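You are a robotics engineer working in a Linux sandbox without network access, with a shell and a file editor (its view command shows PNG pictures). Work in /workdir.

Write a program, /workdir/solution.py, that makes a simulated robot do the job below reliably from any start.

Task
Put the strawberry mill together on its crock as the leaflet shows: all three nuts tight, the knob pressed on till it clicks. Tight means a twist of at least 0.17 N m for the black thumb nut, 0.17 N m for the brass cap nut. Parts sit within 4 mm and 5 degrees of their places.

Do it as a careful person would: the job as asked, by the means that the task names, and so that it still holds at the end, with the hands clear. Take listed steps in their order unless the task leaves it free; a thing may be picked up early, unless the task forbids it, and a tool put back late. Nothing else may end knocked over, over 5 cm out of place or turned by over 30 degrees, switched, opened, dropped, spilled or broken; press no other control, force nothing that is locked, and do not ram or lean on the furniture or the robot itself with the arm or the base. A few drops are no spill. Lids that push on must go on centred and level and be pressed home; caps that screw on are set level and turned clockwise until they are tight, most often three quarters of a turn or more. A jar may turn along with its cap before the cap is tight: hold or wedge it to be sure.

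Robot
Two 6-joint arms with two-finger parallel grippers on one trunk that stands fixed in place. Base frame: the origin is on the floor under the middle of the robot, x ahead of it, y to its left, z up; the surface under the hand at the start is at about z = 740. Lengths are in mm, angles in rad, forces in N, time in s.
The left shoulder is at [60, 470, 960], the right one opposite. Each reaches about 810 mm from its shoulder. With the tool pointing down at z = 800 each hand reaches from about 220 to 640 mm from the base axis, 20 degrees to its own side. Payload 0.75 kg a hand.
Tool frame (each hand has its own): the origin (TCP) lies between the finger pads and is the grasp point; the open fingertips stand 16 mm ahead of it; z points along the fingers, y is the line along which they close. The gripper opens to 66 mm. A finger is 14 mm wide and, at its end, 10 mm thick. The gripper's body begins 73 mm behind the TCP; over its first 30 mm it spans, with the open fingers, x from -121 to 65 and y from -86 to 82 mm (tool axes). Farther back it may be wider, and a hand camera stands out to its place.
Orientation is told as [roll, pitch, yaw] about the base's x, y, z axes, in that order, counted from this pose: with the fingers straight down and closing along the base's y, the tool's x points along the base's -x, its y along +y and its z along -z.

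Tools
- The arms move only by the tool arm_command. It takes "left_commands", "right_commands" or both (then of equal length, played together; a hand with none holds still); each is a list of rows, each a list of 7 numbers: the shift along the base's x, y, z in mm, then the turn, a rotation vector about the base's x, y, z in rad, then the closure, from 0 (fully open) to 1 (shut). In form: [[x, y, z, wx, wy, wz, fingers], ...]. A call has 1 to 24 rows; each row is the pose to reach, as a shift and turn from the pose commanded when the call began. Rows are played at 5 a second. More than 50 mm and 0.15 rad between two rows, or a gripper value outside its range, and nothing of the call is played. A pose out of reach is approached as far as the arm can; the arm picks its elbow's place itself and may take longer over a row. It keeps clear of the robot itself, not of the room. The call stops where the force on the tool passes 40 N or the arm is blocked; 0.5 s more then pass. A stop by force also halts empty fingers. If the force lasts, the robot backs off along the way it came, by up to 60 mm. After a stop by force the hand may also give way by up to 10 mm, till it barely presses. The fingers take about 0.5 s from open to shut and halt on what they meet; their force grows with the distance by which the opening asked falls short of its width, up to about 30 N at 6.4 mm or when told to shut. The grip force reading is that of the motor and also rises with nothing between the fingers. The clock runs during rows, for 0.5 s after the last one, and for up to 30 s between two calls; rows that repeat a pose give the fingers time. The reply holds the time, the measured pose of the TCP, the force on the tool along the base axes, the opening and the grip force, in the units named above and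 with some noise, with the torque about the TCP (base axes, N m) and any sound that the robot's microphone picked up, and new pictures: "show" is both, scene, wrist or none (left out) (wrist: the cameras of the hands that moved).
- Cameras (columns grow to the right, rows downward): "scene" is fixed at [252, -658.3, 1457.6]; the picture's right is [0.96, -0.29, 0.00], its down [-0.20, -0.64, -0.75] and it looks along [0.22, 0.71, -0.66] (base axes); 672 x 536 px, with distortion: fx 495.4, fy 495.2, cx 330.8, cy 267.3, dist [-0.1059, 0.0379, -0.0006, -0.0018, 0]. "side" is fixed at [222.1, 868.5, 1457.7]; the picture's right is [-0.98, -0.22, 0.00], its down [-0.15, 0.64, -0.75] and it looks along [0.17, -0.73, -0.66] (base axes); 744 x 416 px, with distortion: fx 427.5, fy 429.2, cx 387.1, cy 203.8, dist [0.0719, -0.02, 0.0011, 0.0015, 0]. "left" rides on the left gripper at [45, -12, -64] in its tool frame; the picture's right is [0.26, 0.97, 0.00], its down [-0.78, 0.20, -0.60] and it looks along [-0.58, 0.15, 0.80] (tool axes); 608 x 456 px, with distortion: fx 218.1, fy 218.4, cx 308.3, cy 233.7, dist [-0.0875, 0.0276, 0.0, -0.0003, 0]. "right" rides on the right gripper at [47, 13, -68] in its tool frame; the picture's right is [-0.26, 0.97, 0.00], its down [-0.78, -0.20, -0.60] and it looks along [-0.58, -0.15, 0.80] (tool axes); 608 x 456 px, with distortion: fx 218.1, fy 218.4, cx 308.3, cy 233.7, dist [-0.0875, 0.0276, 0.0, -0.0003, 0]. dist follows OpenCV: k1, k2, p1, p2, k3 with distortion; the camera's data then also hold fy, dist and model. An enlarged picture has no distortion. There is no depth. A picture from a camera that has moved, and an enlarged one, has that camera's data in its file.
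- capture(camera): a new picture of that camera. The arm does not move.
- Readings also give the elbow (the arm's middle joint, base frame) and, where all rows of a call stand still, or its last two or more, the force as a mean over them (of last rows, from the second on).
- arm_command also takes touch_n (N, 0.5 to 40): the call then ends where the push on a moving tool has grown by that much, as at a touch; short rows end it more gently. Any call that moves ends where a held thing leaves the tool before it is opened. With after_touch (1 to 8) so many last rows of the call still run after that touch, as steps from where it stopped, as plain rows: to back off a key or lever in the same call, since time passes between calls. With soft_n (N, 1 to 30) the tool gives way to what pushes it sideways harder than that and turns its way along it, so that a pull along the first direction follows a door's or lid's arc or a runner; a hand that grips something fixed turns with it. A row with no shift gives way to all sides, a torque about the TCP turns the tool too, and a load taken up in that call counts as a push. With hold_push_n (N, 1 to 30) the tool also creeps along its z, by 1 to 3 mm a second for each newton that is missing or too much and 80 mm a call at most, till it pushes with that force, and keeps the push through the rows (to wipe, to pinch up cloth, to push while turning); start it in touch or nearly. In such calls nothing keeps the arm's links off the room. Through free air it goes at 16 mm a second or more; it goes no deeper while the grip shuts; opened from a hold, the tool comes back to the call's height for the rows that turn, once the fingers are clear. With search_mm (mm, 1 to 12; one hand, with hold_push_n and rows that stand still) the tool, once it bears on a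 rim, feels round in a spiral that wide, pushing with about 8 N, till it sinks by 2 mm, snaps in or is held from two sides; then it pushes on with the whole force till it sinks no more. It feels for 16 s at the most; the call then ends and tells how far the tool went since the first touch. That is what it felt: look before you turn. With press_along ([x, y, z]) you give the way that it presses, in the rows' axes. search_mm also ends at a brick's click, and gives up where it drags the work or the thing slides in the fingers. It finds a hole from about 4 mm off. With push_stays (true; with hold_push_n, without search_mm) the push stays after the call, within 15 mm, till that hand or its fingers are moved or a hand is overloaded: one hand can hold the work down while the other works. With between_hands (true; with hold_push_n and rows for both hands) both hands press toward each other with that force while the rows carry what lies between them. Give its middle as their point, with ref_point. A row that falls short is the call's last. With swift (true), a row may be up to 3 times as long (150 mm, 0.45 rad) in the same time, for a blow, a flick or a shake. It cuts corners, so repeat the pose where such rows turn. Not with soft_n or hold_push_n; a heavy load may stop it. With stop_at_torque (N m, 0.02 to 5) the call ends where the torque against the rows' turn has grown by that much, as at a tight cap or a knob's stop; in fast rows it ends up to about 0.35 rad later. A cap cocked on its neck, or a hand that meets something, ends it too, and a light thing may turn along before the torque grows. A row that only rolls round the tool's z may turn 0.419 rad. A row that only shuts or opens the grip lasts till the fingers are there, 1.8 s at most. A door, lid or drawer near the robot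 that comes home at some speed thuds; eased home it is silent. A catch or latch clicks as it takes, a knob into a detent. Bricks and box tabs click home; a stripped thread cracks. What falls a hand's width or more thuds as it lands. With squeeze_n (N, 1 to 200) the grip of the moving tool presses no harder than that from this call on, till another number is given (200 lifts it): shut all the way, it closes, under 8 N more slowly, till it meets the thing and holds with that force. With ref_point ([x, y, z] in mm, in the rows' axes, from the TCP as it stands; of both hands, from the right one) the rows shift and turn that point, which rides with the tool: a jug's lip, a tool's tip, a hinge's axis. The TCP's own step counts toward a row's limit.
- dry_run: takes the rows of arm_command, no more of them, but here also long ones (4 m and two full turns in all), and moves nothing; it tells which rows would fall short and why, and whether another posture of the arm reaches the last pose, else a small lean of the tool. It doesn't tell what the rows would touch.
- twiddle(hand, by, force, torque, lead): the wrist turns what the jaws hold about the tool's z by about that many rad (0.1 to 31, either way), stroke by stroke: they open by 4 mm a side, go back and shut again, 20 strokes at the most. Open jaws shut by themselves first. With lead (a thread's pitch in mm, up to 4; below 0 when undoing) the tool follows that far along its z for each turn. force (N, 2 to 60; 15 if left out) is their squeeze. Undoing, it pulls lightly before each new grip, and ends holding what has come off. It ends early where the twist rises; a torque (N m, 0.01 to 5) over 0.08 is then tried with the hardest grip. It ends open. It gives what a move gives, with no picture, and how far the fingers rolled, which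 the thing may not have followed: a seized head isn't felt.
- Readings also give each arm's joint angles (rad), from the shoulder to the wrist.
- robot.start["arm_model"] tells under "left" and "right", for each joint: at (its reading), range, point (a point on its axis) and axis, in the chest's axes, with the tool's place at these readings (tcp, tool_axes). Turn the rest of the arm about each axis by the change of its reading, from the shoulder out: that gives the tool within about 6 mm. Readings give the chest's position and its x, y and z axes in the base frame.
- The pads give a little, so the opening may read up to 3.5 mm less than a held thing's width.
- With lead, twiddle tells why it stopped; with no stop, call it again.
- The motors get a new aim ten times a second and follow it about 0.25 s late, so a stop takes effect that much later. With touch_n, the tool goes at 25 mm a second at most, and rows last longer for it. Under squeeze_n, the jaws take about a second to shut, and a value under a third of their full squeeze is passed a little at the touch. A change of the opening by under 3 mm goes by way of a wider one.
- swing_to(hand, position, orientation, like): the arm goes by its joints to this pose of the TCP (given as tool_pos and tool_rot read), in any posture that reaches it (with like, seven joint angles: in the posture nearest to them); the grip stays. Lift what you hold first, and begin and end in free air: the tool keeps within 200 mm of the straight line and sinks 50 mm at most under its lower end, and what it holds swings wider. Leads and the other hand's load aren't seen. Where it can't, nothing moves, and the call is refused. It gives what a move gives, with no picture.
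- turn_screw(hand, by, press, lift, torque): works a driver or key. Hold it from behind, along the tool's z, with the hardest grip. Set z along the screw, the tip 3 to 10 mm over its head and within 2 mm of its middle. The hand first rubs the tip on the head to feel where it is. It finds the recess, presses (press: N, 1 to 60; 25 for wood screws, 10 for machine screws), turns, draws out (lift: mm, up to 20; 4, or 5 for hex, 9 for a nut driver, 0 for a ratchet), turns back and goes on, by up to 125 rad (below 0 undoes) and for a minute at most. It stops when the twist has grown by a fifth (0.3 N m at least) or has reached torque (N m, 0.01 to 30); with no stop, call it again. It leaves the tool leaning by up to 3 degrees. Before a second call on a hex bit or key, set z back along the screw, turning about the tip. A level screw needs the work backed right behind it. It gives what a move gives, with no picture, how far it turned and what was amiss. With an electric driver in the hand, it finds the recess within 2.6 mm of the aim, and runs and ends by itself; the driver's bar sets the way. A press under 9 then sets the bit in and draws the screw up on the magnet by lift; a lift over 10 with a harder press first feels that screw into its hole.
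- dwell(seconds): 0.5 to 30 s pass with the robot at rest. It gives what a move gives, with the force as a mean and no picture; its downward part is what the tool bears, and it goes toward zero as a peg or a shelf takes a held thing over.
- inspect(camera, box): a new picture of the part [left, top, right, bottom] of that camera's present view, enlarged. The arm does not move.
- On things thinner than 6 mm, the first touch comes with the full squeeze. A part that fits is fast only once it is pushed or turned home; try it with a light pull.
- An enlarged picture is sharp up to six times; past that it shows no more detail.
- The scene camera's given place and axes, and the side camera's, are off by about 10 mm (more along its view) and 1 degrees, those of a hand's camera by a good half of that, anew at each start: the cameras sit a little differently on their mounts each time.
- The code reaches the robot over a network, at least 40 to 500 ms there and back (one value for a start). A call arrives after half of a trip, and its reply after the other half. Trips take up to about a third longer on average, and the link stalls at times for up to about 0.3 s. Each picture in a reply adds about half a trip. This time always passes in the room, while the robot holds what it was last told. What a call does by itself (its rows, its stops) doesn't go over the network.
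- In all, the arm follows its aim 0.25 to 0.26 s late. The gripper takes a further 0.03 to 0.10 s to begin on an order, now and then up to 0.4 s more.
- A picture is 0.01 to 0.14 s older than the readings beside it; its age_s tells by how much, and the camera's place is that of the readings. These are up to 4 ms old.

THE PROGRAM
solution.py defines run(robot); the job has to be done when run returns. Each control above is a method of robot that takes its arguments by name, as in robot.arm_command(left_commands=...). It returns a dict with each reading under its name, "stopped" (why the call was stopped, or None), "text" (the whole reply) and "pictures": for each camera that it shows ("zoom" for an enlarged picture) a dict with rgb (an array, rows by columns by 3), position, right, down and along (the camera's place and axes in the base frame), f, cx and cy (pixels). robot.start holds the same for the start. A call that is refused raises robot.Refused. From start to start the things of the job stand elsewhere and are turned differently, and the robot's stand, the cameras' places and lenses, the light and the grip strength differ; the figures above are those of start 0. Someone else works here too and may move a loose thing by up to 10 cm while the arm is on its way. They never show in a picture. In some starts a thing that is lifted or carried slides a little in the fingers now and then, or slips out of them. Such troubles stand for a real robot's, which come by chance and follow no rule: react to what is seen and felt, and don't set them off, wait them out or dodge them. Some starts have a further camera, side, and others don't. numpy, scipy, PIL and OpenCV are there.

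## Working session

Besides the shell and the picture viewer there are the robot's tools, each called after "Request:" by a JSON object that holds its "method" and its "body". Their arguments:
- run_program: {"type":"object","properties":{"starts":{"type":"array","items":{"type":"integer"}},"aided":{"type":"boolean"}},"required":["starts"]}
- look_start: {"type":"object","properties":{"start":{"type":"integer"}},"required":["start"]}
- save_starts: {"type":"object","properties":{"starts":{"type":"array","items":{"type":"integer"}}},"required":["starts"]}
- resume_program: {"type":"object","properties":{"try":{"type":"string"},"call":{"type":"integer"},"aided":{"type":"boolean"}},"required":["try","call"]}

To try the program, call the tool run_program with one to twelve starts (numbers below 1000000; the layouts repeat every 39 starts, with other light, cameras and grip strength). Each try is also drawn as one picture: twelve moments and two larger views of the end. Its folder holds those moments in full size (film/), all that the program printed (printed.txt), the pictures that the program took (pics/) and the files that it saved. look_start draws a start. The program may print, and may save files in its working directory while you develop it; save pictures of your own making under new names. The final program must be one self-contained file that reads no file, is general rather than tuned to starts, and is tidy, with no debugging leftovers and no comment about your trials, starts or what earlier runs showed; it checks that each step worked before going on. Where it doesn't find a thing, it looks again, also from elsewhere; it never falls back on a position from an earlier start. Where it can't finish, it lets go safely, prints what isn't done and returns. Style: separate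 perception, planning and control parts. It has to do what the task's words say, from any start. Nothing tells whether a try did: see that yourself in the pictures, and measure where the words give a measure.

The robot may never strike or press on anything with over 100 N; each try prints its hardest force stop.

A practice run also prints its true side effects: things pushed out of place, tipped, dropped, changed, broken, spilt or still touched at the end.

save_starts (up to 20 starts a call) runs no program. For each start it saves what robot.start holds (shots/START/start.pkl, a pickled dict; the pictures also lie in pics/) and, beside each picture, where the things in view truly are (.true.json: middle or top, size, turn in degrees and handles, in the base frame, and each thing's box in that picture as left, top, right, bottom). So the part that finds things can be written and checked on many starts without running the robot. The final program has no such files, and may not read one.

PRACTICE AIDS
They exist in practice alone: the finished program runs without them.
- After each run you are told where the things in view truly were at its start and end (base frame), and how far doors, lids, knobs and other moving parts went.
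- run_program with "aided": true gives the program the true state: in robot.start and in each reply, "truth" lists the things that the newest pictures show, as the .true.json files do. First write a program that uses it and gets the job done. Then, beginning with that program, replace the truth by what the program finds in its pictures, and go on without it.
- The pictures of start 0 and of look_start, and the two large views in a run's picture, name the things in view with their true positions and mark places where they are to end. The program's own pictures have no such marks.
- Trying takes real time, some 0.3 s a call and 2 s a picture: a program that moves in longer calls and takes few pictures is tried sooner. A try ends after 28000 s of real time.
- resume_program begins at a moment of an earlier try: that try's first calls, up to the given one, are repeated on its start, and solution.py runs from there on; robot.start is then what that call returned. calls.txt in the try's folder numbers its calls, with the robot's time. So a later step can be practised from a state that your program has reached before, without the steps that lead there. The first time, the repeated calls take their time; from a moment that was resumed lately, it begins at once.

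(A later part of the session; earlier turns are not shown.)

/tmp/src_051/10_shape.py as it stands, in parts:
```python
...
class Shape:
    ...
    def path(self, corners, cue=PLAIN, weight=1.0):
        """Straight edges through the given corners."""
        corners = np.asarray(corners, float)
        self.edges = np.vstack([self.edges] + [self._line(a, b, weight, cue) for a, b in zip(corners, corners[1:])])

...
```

Request:
{"method": "run_program", "body": {"starts": [28,29,30,31,32,33,34,35,36,37,38], "aided": false}}

```text
start 28: the program ran to its end; ended at 1464 s after 920 calls; force stops 0; side effects: none; picture: runs/052_start28/film.png
truly, at the start (base frame, mm): stoneware crock middle [431.0, 60.0, 795.0], turned -23.0 degrees; mill hopper middle [529.0, 330.0, 775.0], turned -85.0 degrees; sieve disc middle [356.0, 386.0, 754.0], turned 6.0 degrees; mill paddle middle [380.0, 258.0, 777.0], turned -85.0 degrees; red bridge bar middle [444.0, -258.0, 759.0], turned -1.0 degrees; mill crank middle [593.0, -103.0, 753.0], turned 0.0 degrees; black thumb nut middle [515.0, -308.0, 751.0], turned -42.0 degrees; black thumb nut middle [389.0, -153.0, 747.0], turned 54.0 degrees; brass cap nut middle [524.0, -414.0, 752.0], turned 135.0 degrees; red crank knob middle [557.0, -153.0, 757.0], turned 81.0 degrees; yellow crank tray middle [443.0, -308.0, 748.0], turned -91.0 degrees
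truly, at the end (base frame, mm): stoneware crock middle [333.0, -99.0, 795.0], turned -15.0 degrees; mill hopper middle [333.0, -99.0, 831.0], turned 165.0 degrees; sieve disc middle [332.0, -100.0, 813.0], turned 86.0 degrees; mill paddle middle [331.0, -99.0, 840.0], turned 108.0 degrees; red bridge bar middle [332.0, -99.0, 852.0], turned 165.0 degrees; mill crank middle [304.0, -93.0, 869.0], turned 167.0 degrees; black thumb nut middle [250.0, -77.0, 862.0], turned 167.0 degrees; black thumb nut middle [416.0, -122.0, 862.0], turned -152.0 degrees; brass cap nut middle [330.0, -99.0, 874.0], turned 64.0 degrees; red crank knob middle [276.0, -87.0, 881.0], turned -106.0 degrees; yellow hopper tray middle [459.0, 323.0, 749.0], turned -85.0 degrees; yellow crank tray middle [444.0, -308.0, 748.0], turned -91.0 degrees
A setback on the way to the bar: the bar slipped out of the fingers.
The nut is tight: it bore a twist of 0.37 N m.
The second nut is tight: it bore a twist of 0.45 N m.
The cap is tight: it bore a twist of 0.38 N m.
The knob has clicked home.

start 29: the program ran to its end; ended at 1735 s after 973 calls; force stops 0; side effects: none; picture: runs/052_start29/film.png
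truly, at the start (base frame, mm): stoneware crock middle [473.0, -45.0, 795.0], turned 98.0 degrees; mill hopper middle [564.0, 398.0, 775.0], turned -88.0 degrees; sieve disc middle [403.0, 391.0, 754.0], turned 159.0 degrees; mill paddle middle [473.0, 142.0, 773.0], turned 111.0 degrees; red bridge bar middle [505.0, -255.0, 759.0], turned 0.0 degrees; mill crank middle [475.0, -467.0, 753.0], turned 144.0 degrees; black thumb nut middle [475.0, -324.0, 751.0], turned 82.0 degrees; black thumb nut middle [318.0, -203.0, 747.0], turned -79.0 degrees; brass cap nut middle [650.0, -107.0, 748.0], turned 12.0 degrees; red crank knob middle [353.0, -63.0, 757.0], turned 155.0 degrees; yellow crank tray middle [505.0, -305.0, 748.0], turned -90.0 degrees
truly, at the end (base frame, mm): stoneware crock middle [377.0, -107.0, 795.0], turned 157.0 degrees; mill hopper middle [378.0, -109.0, 831.0], turned 157.0 degrees; sieve disc middle [378.0, -109.0, 813.0], turned 1.0 degrees; mill paddle middle [378.0, -108.0, 840.0], turned -25.0 degrees; red bridge bar middle [379.0, -108.0, 852.0], turned -23.0 degrees; mill crank middle [353.0, -96.0, 870.0], turned 154.0 degrees; black thumb nut middle [458.0, -142.0, 862.0], turned -84.0 degrees; black thumb nut middle [299.0, -75.0, 862.0], turned 99.0 degrees; brass cap nut middle [377.0, -108.0, 874.0], turned -112.0 degrees; red crank knob middle [327.0, -84.0, 881.0], turned 81.0 degrees; yellow hopper tray middle [495.0, 376.0, 749.0], turned -85.0 degrees; yellow crank tray middle [505.0, -305.0, 748.0], turned -90.0 degrees
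The nut is tight: it bore a twist of 0.28 N m.
The second nut is tight: it bore a twist of 0.42 N m.
A setback on the way to the cap: the cap is not where it was.
The cap is tight: it bore a twist of 0.27 N m.
The knob has clicked home.

start 30: the program ran to its end; ended at 1642 s after 936 calls; force stops 0; side effects: none; picture: runs/052_start30/film.png
truly, at the start (base frame, mm): stoneware crock middle [478.0, 13.0, 795.0], turned 147.0 degrees; mill hopper middle [528.0, 319.0, 775.0], turned 92.0 degrees; sieve disc middle [386.0, 394.0, 754.0], turned 77.0 degrees; mill paddle middle [319.0, 287.0, 778.0], turned 53.0 degrees; red bridge bar middle [455.0, -255.0, 759.0], turned 0.0 degrees; mill crank middle [471.0, -197.0, 765.0], turned 48.0 degrees; black thumb nut middle [442.0, -461.0, 747.0], turned -65.0 degrees; black thumb nut middle [374.0, -374.0, 751.0], turned 90.0 degrees; brass cap nut middle [267.0, -27.0, 748.0], turned 103.0 degrees; red crank knob middle [310.0, -445.0, 757.0], turned 111.0 degrees; yellow hopper tray middle [457.0, 322.0, 749.0], turned -103.0 degrees; yellow crank tray middle [455.0, -305.0, 748.0], turned -90.0 degrees
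truly, at the end (base frame, mm): stoneware crock middle [327.0, -94.0, 795.0], turned 168.0 degrees; mill hopper middle [329.0, -95.0, 831.0], turned -12.0 degrees; sieve disc middle [329.0, -96.0, 813.0], turned -71.0 degrees; mill paddle middle [328.0, -95.0, 840.0], turned -129.0 degrees; red bridge bar middle [328.0, -95.0, 852.0], turned -12.0 degrees; mill crank middle [300.0, -89.0, 869.0], turned 167.0 degrees; black thumb nut middle [245.0, -77.0, 862.0], turned 99.0 degrees; black thumb nut middle [413.0, -114.0, 862.0], turned -97.0 degrees; brass cap nut middle [327.0, -95.0, 874.0], turned 167.0 degrees; red crank knob middle [272.0, -82.0, 881.0], turned -108.0 degrees; yellow hopper tray middle [457.0, 322.0, 749.0], turned -103.0 degrees; yellow crank tray middle [455.0, -305.0, 748.0], turned -90.0 degrees
The nut is tight: it bore a twist of 0.39 N m.
The second nut is tight: it bore a twist of 0.33 N m.
A setback on the way to the crank: the crank has been moved.
The cap is tight: it bore a twist of 0.27 N m.
The knob has clicked home.

start 31: the program ran to its end; ended at 922 s after 644 calls; force stops 0; side effects: none; picture: runs/052_start31/film.png
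truly, at the start (base frame, mm): stoneware crock middle [446.0, 7.0, 795.0], turned 94.0 degrees; mill hopper middle [578.0, 423.0, 775.0], turned -89.0 degrees; sieve disc middle [399.0, 480.0, 754.0], turned 152.0 degrees; mill paddle middle [472.0, 206.0, 773.0], turned -118.0 degrees; red bridge bar middle [505.0, -205.0, 759.0], turned 0.0 degrees; mill crank middle [496.0, -154.0, 763.0], turned -7.0 degrees; black thumb nut middle [347.0, -400.0, 747.0], turned 61.0 degrees; black thumb nut middle [413.0, -318.0, 751.0], turned 140.0 degrees; brass cap nut middle [587.0, -308.0, 752.0], turned 23.0 degrees; red crank knob middle [587.0, -12.0, 757.0], turned -22.0 degrees; yellow crank tray middle [505.0, -255.0, 748.0], turned -90.0 degrees
truly, at the end (base frame, mm): stoneware crock middle [366.0, 218.0, 795.0], turned 114.0 degrees; mill hopper middle [365.0, 220.0, 831.0], turned -67.0 degrees; sieve disc middle [365.0, 219.0, 813.0], turned 94.0 degrees; mill paddle middle [366.0, 220.0, 840.0], turned -112.0 degrees; red bridge bar middle [367.0, 221.0, 854.0], turned 128.0 degrees; mill crank middle [496.0, -154.0, 763.0], turned -7.0 degrees; black thumb nut middle [347.0, 586.0, 747.0], turned 96.0 degrees; black thumb nut middle [413.0, -318.0, 751.0], turned 139.0 degrees; brass cap nut middle [587.0, -308.0, 752.0], turned 23.0 degrees; red crank knob middle [587.0, -12.0, 757.0], turned -22.0 degrees; yellow hopper tray middle [508.0, 422.0, 749.0], turned -89.0 degrees; yellow crank tray middle [505.0, -255.0, 748.0], turned -90.0 degrees
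A setback on the way to the nut: the place for the nut is not to be seen.
A setback on the way to the nut: the place for the nut is not to be seen.
A setback on the way to the nut: the place for the nut is not to be seen.
A setback on the way to the nut: the place for the nut is not to be seen.
A setback on the way to the nut: the place for the nut is not to be seen.
A setback on the way to the nut: the place for the nut is not to be seen.
A setback on the way to the nut: the place for the nut is not to be seen.
The mill is not finished. Not in place or not fast: nut, second nut, crank, cap, knob.

start 32: the program ran to its end; ended at 1879 s after 1034 calls; force stops 1, the hardest at 40 N; side effects: none; picture: runs/052_start32/film.png
truly, at the start (base frame, mm): stoneware crock middle [431.0, -4.0, 795.0], turned 86.0 degrees; mill hopper middle [563.0, 427.0, 775.0], turned -94.0 degrees; sieve disc middle [356.0, 442.0, 754.0], turned 112.0 degrees; mill paddle middle [372.0, 316.0, 777.0], turned -91.0 degrees; red bridge bar middle [455.0, -255.0, 759.0], turned 0.0 degrees; mill crank middle [278.0, -370.0, 753.0], turned 91.0 degrees; black thumb nut middle [394.0, -150.0, 747.0], turned -84.0 degrees; black thumb nut middle [272.0, -101.0, 747.0], turned -167.0 degrees; brass cap nut middle [480.0, -308.0, 752.0], turned 108.0 degrees; red crank knob middle [265.0, -161.0, 757.0], turned -52.0 degrees; yellow crank tray middle [455.0, -305.0, 748.0], turned -90.0 degrees; yellow hopper tray middle [459.0, 371.0, 749.0], turned -91.0 degrees; mill leaflet middle [756.0, 26.0, 873.0], turned -89.0 degrees
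truly, at the end (base frame, mm): stoneware crock middle [324.0, 158.0, 795.0], turned 113.0 degrees; mill hopper middle [324.0, 157.0, 831.0], turned -67.0 degrees; sieve disc middle [323.0, 157.0, 813.0], turned 39.0 degrees; mill paddle middle [323.0, 157.0, 840.0], turned -118.0 degrees; red bridge bar middle [323.0, 157.0, 852.0], turned 113.0 degrees; mill crank middle [309.0, 182.0, 869.0], turned 119.0 degrees; black thumb nut middle [358.0, 78.0, 862.0], turned 109.0 degrees; black thumb nut middle [290.0, 236.0, 862.0], turned -43.0 degrees; brass cap nut middle [323.0, 158.0, 874.0], turned -74.0 degrees; red crank knob middle [295.0, 207.0, 881.0], turned 12.0 degrees; yellow hopper tray middle [456.0, 372.0, 749.0], turned -92.0 degrees; yellow crank tray middle [455.0, -305.0, 748.0], turned -90.0 degrees
The nut is tight: it bore a twist of 0.41 N m.
The second nut is tight: it bore a twist of 0.28 N m.
The cap is tight: it bore a twist of 0.41 N m.
The knob has clicked home.

start 33: the program ran to its end; ended at 1652 s after 1036 calls; force stops 0; side effects: none; picture: runs/052_start33/film.png
truly, at the start (base frame, mm): stoneware crock middle [482.0, 135.0, 795.0], turned 140.0 degrees; mill hopper middle [599.0, 462.0, 775.0], turned -22.0 degrees; sieve disc middle [416.0, 523.0, 754.0], turned 85.0 degrees; mill paddle middle [406.0, 412.0, 777.0], turned -95.0 degrees; red bridge bar middle [505.0, -155.0, 759.0], turned 0.0 degrees; mill crank middle [604.0, -304.0, 768.0], turned -38.0 degrees; black thumb nut middle [442.0, -279.0, 751.0], turned -155.0 degrees; black thumb nut middle [711.0, -223.0, 747.0], turned 72.0 degrees; brass cap nut middle [566.0, -73.0, 748.0], turned 14.0 degrees; red crank knob middle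 [398.0, -47.0, 757.0], turned 141.0 degrees; yellow crank tray middle [505.0, -205.0, 748.0], turned -90.0 degrees; yellow hopper tray middle [496.0, 461.0, 749.0], turned -95.0 degrees
truly, at the end (base frame, mm): stoneware crock middle [378.0, 225.0, 795.0], turned 139.0 degrees; mill hopper middle [379.0, 225.0, 831.0], turned -41.0 degrees; sieve disc middle [379.0, 225.0, 813.0], turned 47.0 degrees; mill paddle middle [378.0, 226.0, 840.0], turned -101.0 degrees; red bridge bar middle [378.0, 225.0, 852.0], turned -41.0 degrees; mill crank middle [357.0, 244.0, 869.0], turned 138.0 degrees; black thumb nut middle [443.0, 168.0, 862.0], turned 62.0 degrees; black thumb nut middle [314.0, 281.0, 862.0], turned 171.0 degrees; brass cap nut middle [377.0, 226.0, 874.0], turned 85.0 degrees; red crank knob middle [335.0, 264.0, 881.0], turned 5.0 degrees; yellow hopper tray middle [493.0, 462.0, 749.0], turned -95.0 degrees; yellow crank tray middle [505.0, -205.0, 748.0], turned -90.0 degrees
The nut is tight: it bore a twist of 0.27 N m.
The second nut is tight: it bore a twist of 0.20 N m.
The cap is tight: it bore a twist of 0.23 N m.
The knob has clicked home.

start 34: the program ran to its end; ended at 1837 s after 1094 calls; force stops 0; side effects: none; picture: runs/052_start34/film.png
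truly, at the start (base frame, mm): stoneware crock middle [543.0, 150.0, 795.0], turned -98.0 degrees; mill hopper middle [537.0, 560.0, 775.0], turned -52.0 degrees; sieve disc middle [359.0, 549.0, 754.0], turned 100.0 degrees; mill paddle middle [379.0, 438.0, 777.0], turned -80.0 degrees; red bridge bar middle [455.0, -105.0, 759.0], turned 0.0 degrees; mill crank middle [317.0, -204.0, 763.0], turned -57.0 degrees; black thumb nut middle [503.0, -316.0, 747.0], turned -67.0 degrees; black thumb nut middle [320.0, 53.0, 747.0], turned 119.0 degrees; brass cap nut middle [283.0, -315.0, 748.0], turned -7.0 degrees; red crank knob middle [445.0, 3.0, 757.0], turned -164.0 degrees; yellow crank tray middle [455.0, -155.0, 748.0], turned -90.0 degrees; yellow hopper tray middle [452.0, 510.0, 749.0], turned -80.0 degrees; mill leaflet middle [766.0, 162.0, 873.0], turned -95.0 degrees
truly, at the end (base frame, mm): stoneware crock middle [389.0, 220.0, 795.0], turned -66.0 degrees; mill hopper middle [391.0, 219.0, 831.0], turned -66.0 degrees; sieve disc middle [391.0, 218.0, 813.0], turned 44.0 degrees; mill paddle middle [391.0, 218.0, 840.0], turned 45.0 degrees; red bridge bar middle [390.0, 218.0, 852.0], turned -67.0 degrees; mill crank middle [384.0, 245.0, 869.0], turned 104.0 degrees; black thumb nut middle [425.0, 140.0, 862.0], turned 16.0 degrees; black thumb nut middle [356.0, 298.0, 862.0], turned -123.0 degrees; brass cap nut middle [391.0, 219.0, 874.0], turned -120.0 degrees; red crank knob middle [376.0, 273.0, 881.0], turned -41.0 degrees; yellow hopper tray middle [452.0, 509.0, 749.0], turned -80.0 degrees
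A setback on the way to the hopper: the hopper slipped out of the fingers.
A setback on the way to the bar: the bar slipped out of the fingers.
The nut is tight: it bore a twist of 0.35 N m.
The second nut is tight: it bore a twist of 0.34 N m.
A setback on the way to the cap: the cap is not where it was.
A setback on the way to the cap: the cap is not in the fingers.
A setback on the way to the cap: the cap slipped out of the fingers.
The cap is tight: it bore a twist of 0.27 N m.
The knob has clicked home.

start 35: the program ran to its end; ended at 2122 s after 1174 calls; force stops 0; side effects: none; picture: runs/052_start35/film.png
truly, at the start (base frame, mm): stoneware crock middle [500.0, 60.0, 795.0], turned -90.0 degrees; mill hopper middle [577.0, 315.0, 775.0], turned -93.0 degrees; sieve disc middle [437.0, 349.0, 754.0], turned 86.0 degrees; mill paddle middle [354.0, 102.0, 773.0], turned 22.0 degrees; red bridge bar middle [505.0, -205.0, 759.0], turned 0.0 degrees; mill crank middle [615.0, -49.0, 753.0], turned 66.0 degrees; black thumb nut middle [556.0, -415.0, 747.0], turned 40.0 degrees; black thumb nut middle [548.0, -111.0, 747.0], turned 135.0 degrees; brass cap nut middle [405.0, -77.0, 748.0], turned -101.0 degrees; red crank knob middle [400.0, -296.0, 761.0], turned -170.0 degrees; yellow crank tray middle [505.0, -255.0, 748.0], turned -90.0 degrees; yellow hopper tray middle [507.0, 318.0, 749.0], turned -93.0 degrees
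truly, at the end (base frame, mm): stoneware crock middle [381.0, 120.0, 795.0], turned -159.0 degrees; mill hopper middle [381.0, 120.0, 831.0], turned -160.0 degrees; sieve disc middle [381.0, 122.0, 813.0], turned 56.0 degrees; mill paddle middle [381.0, 121.0, 840.0], turned 143.0 degrees; red bridge bar middle [381.0, 121.0, 852.0], turned 20.0 degrees; mill crank middle [355.0, 111.0, 869.0], turned -159.0 degrees; black thumb nut middle [461.0, 149.0, 862.0], turned 33.0 degrees; black thumb nut middle [300.0, 90.0, 862.0], turned 61.0 degrees; brass cap nut middle [380.0, 121.0, 874.0], turned -81.0 degrees; red crank knob middle [328.0, 100.0, 881.0], turned 128.0 degrees; yellow hopper tray middle [507.0, 318.0, 749.0], turned -93.0 degrees; yellow crank tray middle [505.0, -255.0, 748.0], turned -90.0 degrees
The nut is tight: it bore a twist of 0.33 N m.
The second nut is tight: it bore a twist of 0.39 N m.
The cap is tight: it bore a twist of 0.34 N m.
The knob has clicked home.

start 36: the program ran to its end; ended at 1422 s after 919 calls; force stops 0; side effects: none; picture: runs/052_start36/film.png
truly, at the start (base frame, mm): stoneware crock middle [502.0, 17.0, 795.0], turned 55.0 degrees; mill hopper middle [537.0, 373.0, 775.0], turned 65.0 degrees; sieve disc middle [339.0, 411.0, 754.0], turned 55.0 degrees; mill paddle middle [315.0, 112.0, 773.0], turned 164.0 degrees; red bridge bar middle [455.0, -255.0, 759.0], turned 0.0 degrees; mill crank middle [550.0, -375.0, 769.0], turned -135.0 degrees; black thumb nut middle [315.0, -292.0, 751.0], turned 134.0 degrees; black thumb nut middle [302.0, -65.0, 747.0], turned -114.0 degrees; brass cap nut middle [278.0, -354.0, 748.0], turned 8.0 degrees; red crank knob middle [649.0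, -386.0, 757.0], turned 114.0 degrees; yellow hopper tray middle [446.0, 340.0, 749.0], turned -91.0 degrees; yellow crank tray middle [455.0, -305.0, 748.0], turned -90.0 degrees
truly, at the end (base frame, mm): stoneware crock middle [333.0, -101.0, 795.0], turned -16.0 degrees; mill hopper middle [335.0, -102.0, 831.0], turned -16.0 degrees; sieve disc middle [336.0, -102.0, 813.0], turned -107.0 degrees; mill paddle middle [335.0, -102.0, 840.0], turned 105.0 degrees; red bridge bar middle [334.0, -102.0, 852.0], turned -17.0 degrees; mill crank middle [308.0, -94.0, 869.0], turned 163.0 degrees; black thumb nut middle [417.0, -126.0, 862.0], turned 125.0 degrees; black thumb nut middle [252.0, -78.0, 862.0], turned 90.0 degrees; brass cap nut middle [334.0, -102.0, 874.0], turned 127.0 degrees; red crank knob middle [280.0, -86.0, 881.0], turned 103.0 degrees; yellow hopper tray middle [446.0, 340.0, 749.0], turned -91.0 degrees; yellow crank tray middle [455.0, -305.0, 748.0], turned -90.0 degrees
A setback on the way to the nut: the nut sits askew in the fingers.
The nut is tight: it bore a twist of 0.27 N m.
The second nut is tight: it bore a twist of 0.31 N m.
The cap is tight: it bore a twist of 0.27 N m.
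The knob has clicked home.

start 37: the program ran to its end; ended at 1805 s after 1120 calls; force stops 0; side effects: none; picture: runs/052_start37/film.png
truly, at the start (base frame, mm): stoneware crock middle [439.0, 27.0, 795.0], turned -172.0 degrees; mill hopper middle [561.0, 442.0, 775.0], turned 65.0 degrees; sieve disc middle [456.0, 196.0, 750.0], turned 163.0 degrees; mill paddle middle [401.0, 358.0, 777.0], turned -88.0 degrees; red bridge bar middle [505.0, -205.0, 759.0], turned 0.0 degrees; mill crank middle [465.0, -325.0, 757.0], turned 29.0 degrees; black thumb nut middle [493.0, -112.0, 747.0], turned -180.0 degrees; black thumb nut middle [357.0, -423.0, 747.0], turned 34.0 degrees; brass cap nut middle [509.0, -414.0, 748.0], turned -109.0 degrees; red crank knob middle [625.0, 5.0, 757.0], turned 47.0 degrees; yellow crank tray middle [505.0, -255.0, 748.0], turned -90.0 degrees
truly, at the end (base frame, mm): stoneware crock middle [377.0, 177.0, 795.0], turned -178.0 degrees; mill hopper middle [375.0, 177.0, 831.0], turned 2.0 degrees; sieve disc middle [374.0, 178.0, 813.0], turned 158.0 degrees; mill paddle middle [374.0, 177.0, 840.0], turned -56.0 degrees; red bridge bar middle [374.0, 177.0, 852.0], turned 2.0 degrees; mill crank middle [346.0, 176.0, 870.0], turned -179.0 degrees; black thumb nut middle [461.0, 180.0, 862.0], turned 16.0 degrees; black thumb nut middle [289.0, 175.0, 862.0], turned -138.0 degrees; brass cap nut middle [373.0, 177.0, 874.0], turned 136.0 degrees; red crank knob middle [625.0, 5.0, 757.0], turned 47.0 degrees; yellow hopper tray middle [482.0, 418.0, 749.0], turned -89.0 degrees; yellow crank tray middle [505.0, -255.0, 748.0], turned -90.0 degrees
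The nut is tight: it bore a twist of 0.28 N m.
The second nut is tight: it bore a twist of 0.35 N m.
A setback on the way to the crank: the crank does not sit right.
The cap is tight: it bore a twist of 0.20 N m.
A setback on the way to the knob: the knob lies where no hand can take it.
A setback on the way to the knob: the knob lies where no hand can take it.
A setback on the way to the knob: the knob lies where no hand can take it.
A setback on the way to the knob: the knob lies where no hand can take it.
A setback on the way to the knob: the knob lies where no hand can take it.
A setback on the way to the knob: the knob lies where no hand can take it.
A setback on the way to the knob: the knob lies where no hand can take it.
The mill is not finished. Not in place or not fast: knob.

start 38: the program ran to its end; ended at 2390 s after 1197 calls; force stops 0; side effects: none; picture: runs/052_start38/film.png
truly, at the start (base frame, mm): stoneware crock middle [370.0, 60.0, 795.0], turned 64.0 degrees; mill hopper middle [499.0, 330.0, 775.0], turned -89.0 degrees; sieve disc middle [343.0, 382.0, 754.0], turned 91.0 degrees; mill paddle middle [544.0, -41.0, 773.0], turned -11.0 degrees; red bridge bar middle [455.0, -255.0, 759.0], turned 0.0 degrees; mill crank middle [453.0, -459.0, 748.0], turned 2.0 degrees; black thumb nut middle [357.0, -468.0, 747.0], turned 118.0 degrees; black thumb nut middle [389.0, -345.0, 751.0], turned -154.0 degrees; brass cap nut middle [606.0, -148.0, 748.0], turned 155.0 degrees; red crank knob middle [317.0, -250.0, 761.0], turned 142.0 degrees; yellow hopper tray middle [429.0, 329.0, 749.0], turned -89.0 degrees; yellow crank tray middle [455.0, -305.0, 748.0], turned -90.0 degrees; mill leaflet middle [747.0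, 66.0, 873.0], turned -91.0 degrees
truly, at the end (base frame, mm): stoneware crock middle [325.0, -93.0, 795.0], turned -18.0 degrees; mill hopper middle [323.0, -93.0, 831.0], turned 162.0 degrees; sieve disc middle [322.0, -92.0, 813.0], turned 178.0 degrees; mill paddle middle [321.0, -92.0, 839.0], turned -168.0 degrees; red bridge bar middle [322.0, -93.0, 852.0], turned -17.0 degrees; mill crank middle [453.0, -459.0, 748.0], turned 2.0 degrees; black thumb nut middle [241.0, -67.0, 862.0], turned -47.0 degrees; black thumb nut middle [405.0, -119.0, 862.0], turned 7.0 degrees; brass cap nut middle [606.0, -148.0, 748.0], turned 155.0 degrees; red crank knob middle [317.0, -250.0, 761.0], turned 142.0 degrees; yellow hopper tray middle [429.0, 329.0, 749.0], turned -89.0 degrees; yellow crank tray middle [455.0, -305.0, 748.0], turned -90.0 degrees
A setback on the way to the paddle: the paddle is not where it was.
The nut is tight: it bore a twist of 0.39 N m.
The second nut is tight: it bore a twist of 0.27 N m.
A setback on the way to the crank: the crank is not to be found.
A setback on the way to the crank: the crank is not to be found.
A setback on the way to the crank: the crank is not to be found.
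A setback on the way to the crank: the crank is not to be found.
A setback on the way to the crank: the crank is not to be found.
A setback on the way to the crank: the crank is not to be found.
A setback on the way to the crank: the crank is not to be found.
The mill is not finished. Not in place or not fast: crank, cap, knob.
```

View /workdir/runs/052_start31/film.png

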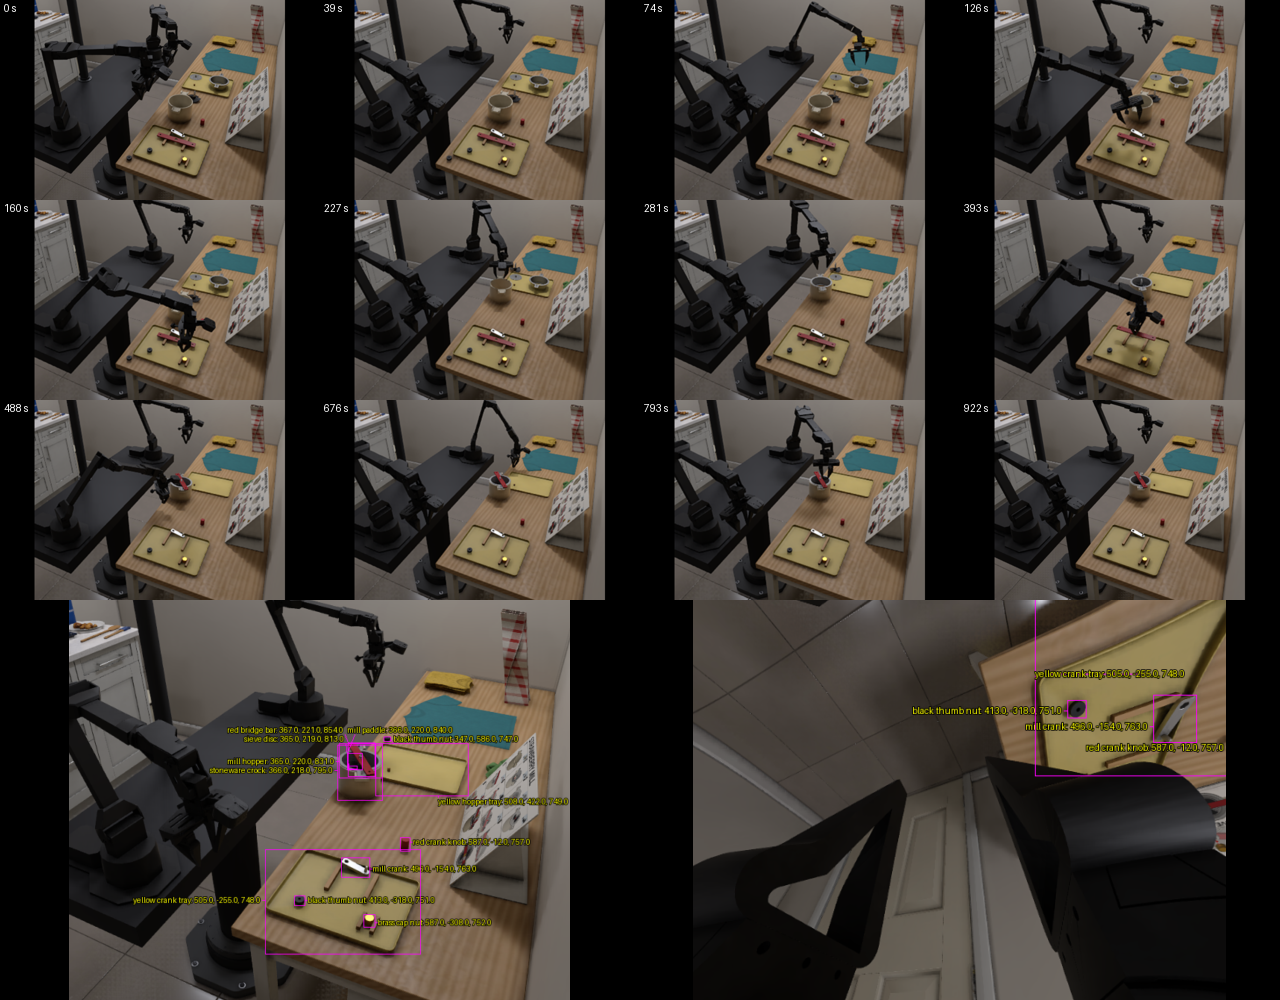

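```bash
cd /workdir; cp solution.py /tmp/solution_052.py; cat dev/lib.py dev/off.py dev/m.py; head -5 runs/052_start38/calls.txt; ls runs/052_start38/pics | head -8; ls runs/052_start38/pics | wc -l; ls runs/052_start38 | head
```

```text
import glob,pickle,json,sys,time
exec(''.join(open(f).read() for f in sorted(glob.glob('/workdir/src/*.py'))))
np.set_printoptions(linewidth=200,suppress=True,precision=2)
def tile(ims,cols,out='/workdir/view/a.png'):
    h=max(i.shape[0] for i in ims);w=max(i.shape[1] for i in ims)
    W=np.zeros((h*((len(ims)+cols-1)//cols),w*cols,3),np.uint8)
    for k,i in enumerate(ims): W[(k//cols)*h:(k//cols)*h+i.shape[0],(k%cols)*w:(k%cols)*w+i.shape[1]]=i
    cv2.imwrite(out,W)
def draw(pic,bodies=(),blockers=(),sc=1,col=(0,255,0),im=None,text=None):
    if im is None:
        im=(255*(pic.rgb[:,:,::-1]/255.)**0.75).astype(np.uint8)
        if sc!=1: im=cv2.resize(im,None,fx=sc,fy=sc,interpolation=cv2.INTER_CUBIC if sc>1 else cv2.INTER_AREA)
    if len(bodies):
        P=visible_edges(pic,bodies,blockers,500)[:,:3]
        for u,v in np.round((pic.project(P)+0.5)*sc-0.5).astype(int): im[min(v,im.shape[0]-1),max(u-1,0):u+1]=col
    if text: cv2.putText(im,text,(3,14),0,.5,(0,0,0),3); cv2.putText(im,text,(3,14),0,.5,(255,255,255),1)
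    return im
def unpack(r):
    r=dict(r); r['pictures']={k:{**{a:b for a,b in p.items() if a!='png'},'rgb':cv2.imdecode(np.frombuffer(p['png'],np.uint8),1)} for k,p in r['pictures'].items()}
    return r
NAMES={'stoneware crock':'crock','mill hopper':'hopper','sieve disc':'sieve','mill paddle':'paddle','red bridge bar':'bar','mill crank':'crank','black thumb nut':'nut','brass cap nut':'cap','red crank knob':'knob','yellow hopper tray':'tray','yellow crank tray':'tray','mill leaflet':'leaflet'}
def true_frame(t):
    F=standing(t['centre'][0],t['centre'][1],t['foot_top_z'][0],t['yaw']*DEG)
    return F@pose([-26.7,0,0]) if t['name']=='mill crank' else F
def load(run):
    """arms, pictures (with .side, .zoom, .gap), truth"""
    log=pickle.load(open(f'/workdir/runs/{run}/rec.pkl','rb'))
    class R: start=unpack(log[0][2])
    link=Link(R); arms={s:Arm(link,s) for s in('left','right')}; pics=[]; T={}
    for n,(name,k,r) in enumerate(log):
        for t in r.get('truth',[]):
            if t['name'] in NAMES: T[(t['name'],tuple(t['centre']))]=t
        if name in('capture','inspect') and k['camera'] in arms:
            rr=unpack(r); setattr(R,name,staticmethod(lambda rr=rr,**_:rr)); p=arms[k['camera']].photograph(np.zeros((2,3)) if name=='inspect' else None)
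            p.side=k['camera']; p.zoom=name=='inspect'; p.gap=arms[p.side].gap; p.call=n; pics.append(p)
        else: link.readings.update(r)
    return arms,pics,[(NAMES[t['name']],true_frame(t),t) for t in T.values()]
def shape_named(n): return FINGERS[n[1]] if isinstance(n,tuple) else SHAPES[n]
def loadfit(f):
    d=pickle.load(open(f,'rb')); p=Picture.__new__(Picture); vars(p).update(d['pic']); p._tones={}
    p.rgb=cv2.imdecode(np.frombuffer(d['png'],np.uint8),1); d['p']=p; d['file']=f
    d['B']=[Body(shape_named(n),F) for n,F in d['bodies']]; d['K']=[Body(shape_named(n),F) for n,F in d['blockers']]; d['D']=Doubt(**d['doubt'])
    return d
def ortho(pic,F,xs,ys,z,sc=8):
    g=np.stack(np.meshgrid(np.arange(xs[0],xs[1],1/sc),np.arange(ys[1],ys[0],-1/sc),[z]),-1)[:,:,0]
    im=pic.sample(pic.rgb,pic.project(carry(F,g)))[:,:,::-1].astype(float); lo,hi=np.percentile(im,(2,99.5)); im=np.clip((im-lo)/(hi-lo)*255,0,255).astype(np.uint8).copy()
    for x in range(int(np.ceil(xs[0]/10))*10,int(xs[1]),10):
        for y in range(int(np.ceil(ys[0]/10))*10,int(ys[1]),10): cv2.circle(im,(int((x-xs[0])*sc),int((ys[1]-y)*sc)),1,(0,0,255),-1)
        cv2.putText(im,str(x),(int((x-xs[0])*sc)-8,10),0,.35,(255,0,0))
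    for y in range(int(np.ceil(ys[0]/10))*10,int(ys[1]),10): cv2.putText(im,str(y),(0,int((ys[1]-y)*sc)+3),0,.35,(255,0,0))
    return im
from scipy.optimize import least_squares
_g=open('/workdir/dev/geo.py').read(); exec(_g[_g.index('def fitparams'):_g.index('def tru(')])
# offline: load a checkpoint without a robot
import os,glob; os.makedirs('/tmp/off',exist_ok=True); os.chdir('/tmp/off')
exec(open('/workdir/dev/lib.py').read()); exec(open('/workdir/dev/harness.py').read())
def offline(run,tag,cls=None):
    run=os.path.basename(glob.glob(f'/workdir/runs/{run}*')[0])
    class R: start={}; Refused=RuntimeError
    return begin(R,cls or Assembly,(run,tag))
#!/usr/bin/env python
# m.py run [first call] [last call] [cols] [scale]: montage of the fit overlays
import sys,glob,cv2,numpy as np,re
run=glob.glob('/workdir/runs/'+sys.argv[1]+'*')[0]; a=sys.argv[2:]+[None]*4
lo,hi,cols,sc=int(a[0] or 0),int(a[1] or 9999),int(a[2] or 4),float(a[3] or .75)
ims=[cv2.resize(cv2.imread(f),None,fx=sc,fy=sc,interpolation=cv2.INTER_AREA) for f in sorted(glob.glob(run+'/fit*.jpg')) if lo<=int(re.search(r'fit(\d+)',f)[1])<=hi]
h=int(456*sc);w=int(608*sc);cols=min(cols,len(ims))
W=np.zeros((h*((len(ims)+cols-1)//cols),w*cols,3),np.uint8)
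for k,i in enumerate(ims):
    f=min(1,h/i.shape[0],w/i.shape[1]); i=cv2.resize(i,(int(i.shape[1]*f),int(i.shape[0]*f)),interpolation=cv2.INTER_AREA)
    W[(k//cols)*h:(k//cols)*h+i.shape[0],(k%cols)*w:(k%cols)*w+i.shape[1]]=i
cv2.imwrite('/workdir/view/a.png',W); print(len(ims),W.shape)
1 3.3 s arm_command
2 4.4 s arm_command
3 8.2 s arm_command
4 8.5 s capture
5 11.7 s arm_command
000_left.json
000_left.png
000_right.json
000_right.png
000_scene.json
000_scene.png
000_side.json
000_side.png
720
calls.txt
film
film.png
pics
printed.txt
solution.py
```

```bash
cd /workdir; cat > dev/pp.py <<'EOF'
#!/usr/bin/env python
# pp.py run t0 t1 cols scale: montage of the program's own pictures between two robot times
import sys,glob,cv2,numpy as np,re,os
run=glob.glob('/workdir/runs/'+sys.argv[1]+'*')[0]; t0,t1,cols,sc=float(sys.argv[2]),float(sys.argv[3]),int(sys.argv[4]),float(sys.argv[5])
calls=[l.split() for l in open(run+'/calls.txt')]
shots=[(int(c[0]),float(c[1])) for c in calls if c[3] in('capture','inspect')]
fs=[f for f in sorted(glob.glob(run+'/pics/*.png'),key=lambda f:int(os.path.basename(f).split('_')[0])) if not os.path.basename(f).startswith('000')]
print(len(shots),len(fs))
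ims=[]
for (n,t),f in zip(shots,fs):
    if t0<=t<=t1:
        im=(255*(cv2.imread(f)/255.)**.75).astype(np.uint8); k=min(608*sc/im.shape[1],456*sc/im.shape[0]); im=cv2.resize(im,None,fx=k,fy=k,interpolation=cv2.INTER_AREA)
        s=f'{n} {t:.0f}s {os.path.basename(f)[:-4]}'; cv2.putText(im,s,(3,14),0,.45,(0,0,0),3); cv2.putText(im,s,(3,14),0,.45,(255,255,255),1); ims.append(im)
h=int(456*sc)+1;w=int(608*sc)+1;cols=min(cols,len(ims))
W=np.zeros((h*((len(ims)+cols-1)//cols),w*cols,3),np.uint8)
for k,i in enumerate(ims): W[(k//cols)*h:(k//cols)*h+i.shape[0],(k%cols)*w:(k%cols)*w+i.shape[1]]=i
cv2.imwrite('/workdir/view/a.png',W); print(len(ims),W.shape)
EOF
python dev/pp.py 052_start31 425 510 4 0.6
```

```text
149 149
11 (822, 1460, 3)
```

View /workdir/view/a.png

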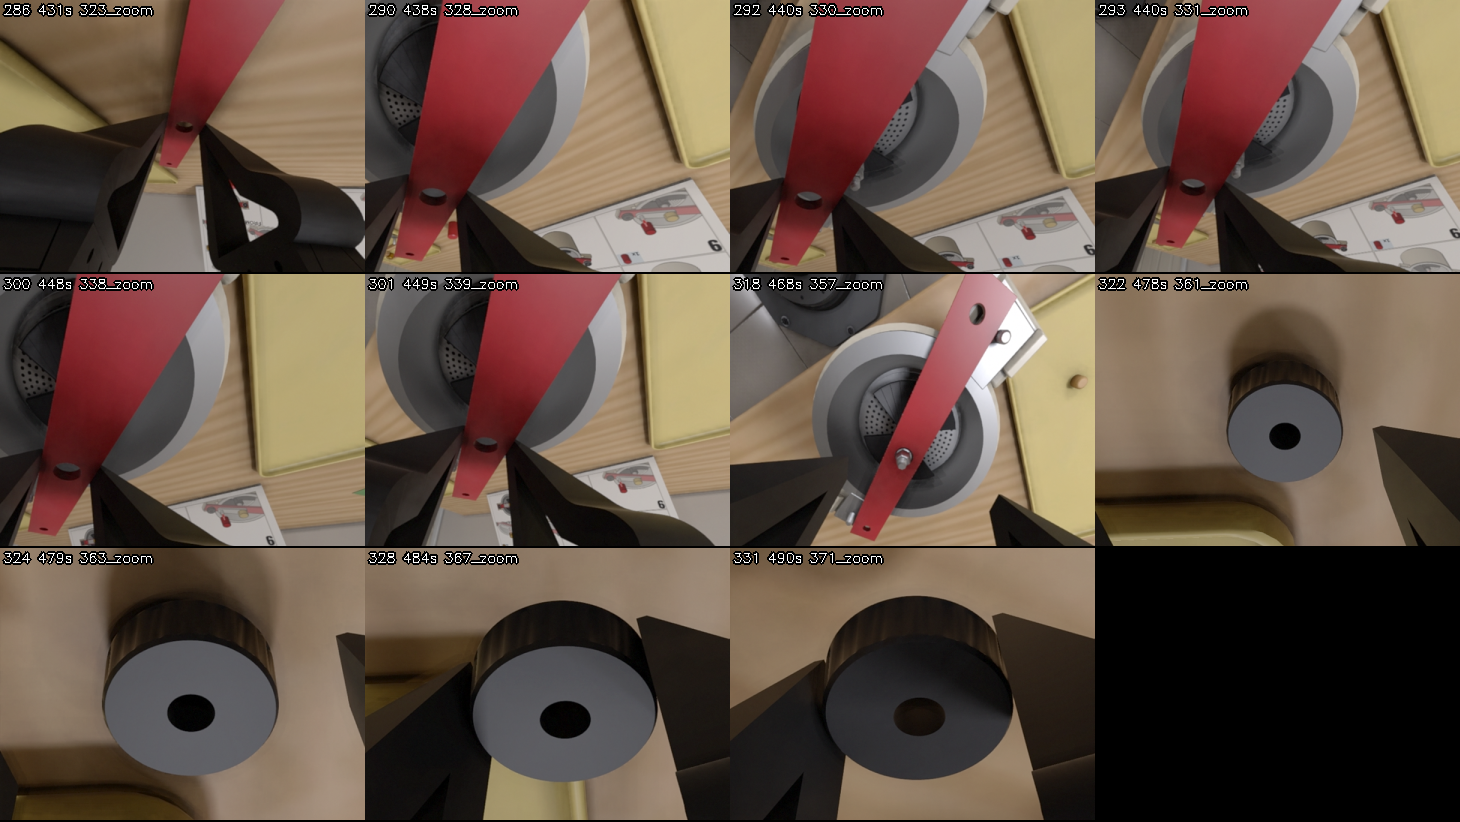

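Request:
{"method": "look_start", "body": {"start": 38}}

```text
time: 0.0
left_tool_pos: [341.0, 89.2, 989.9]
left_tool_rot: [0.019, 0.014, -0.005]
left_contact_force: [-0.4, -0.4, -0.7]
left_ft_torque: [0.01, -0.02, 0.02]
left_finger_gap: 65.8
left_finger_force: 0.0
left_joint angles: [0.934, 0.428, 0.0, 1.204, 0.002, 1.532, 0.929]
left_elbow: [163.9, 326.4, 1209.9]
right_tool_pos: [305.9, -176.6, 1066.3]
right_tool_rot: [-0.016, 0.014, 0.003]
right_contact_force: [-0.1, -0.6, 1.0]
right_ft_torque: [0.01, -0.04, 0.0]
right_finger_gap: 65.9
right_finger_force: 0.1
right_joint angles: [0.873, 0.094, 0.0, 1.433, 0.0, 1.635, 0.867]
right_elbow: [116.3, -403.9, 1251.1]
chest position: [0.0, -0.1, 960.0]
chest axes: [[1.0, 0.0, 0.0], [0.0, 1.0, 0.0], [0.0, 0.0, 1.0]]
pictures: runs/053_start38/pics/000_scene.png, runs/053_start38/pics/000_right.png, runs/053_start38/pics/000_left.png, runs/053_start38/pics/000_side.png
```

```bash
cd /workdir; python dev/pp.py 052_start38 215 300 4 0.6
```

```text
356 356
15 (1096, 1460, 3)
```

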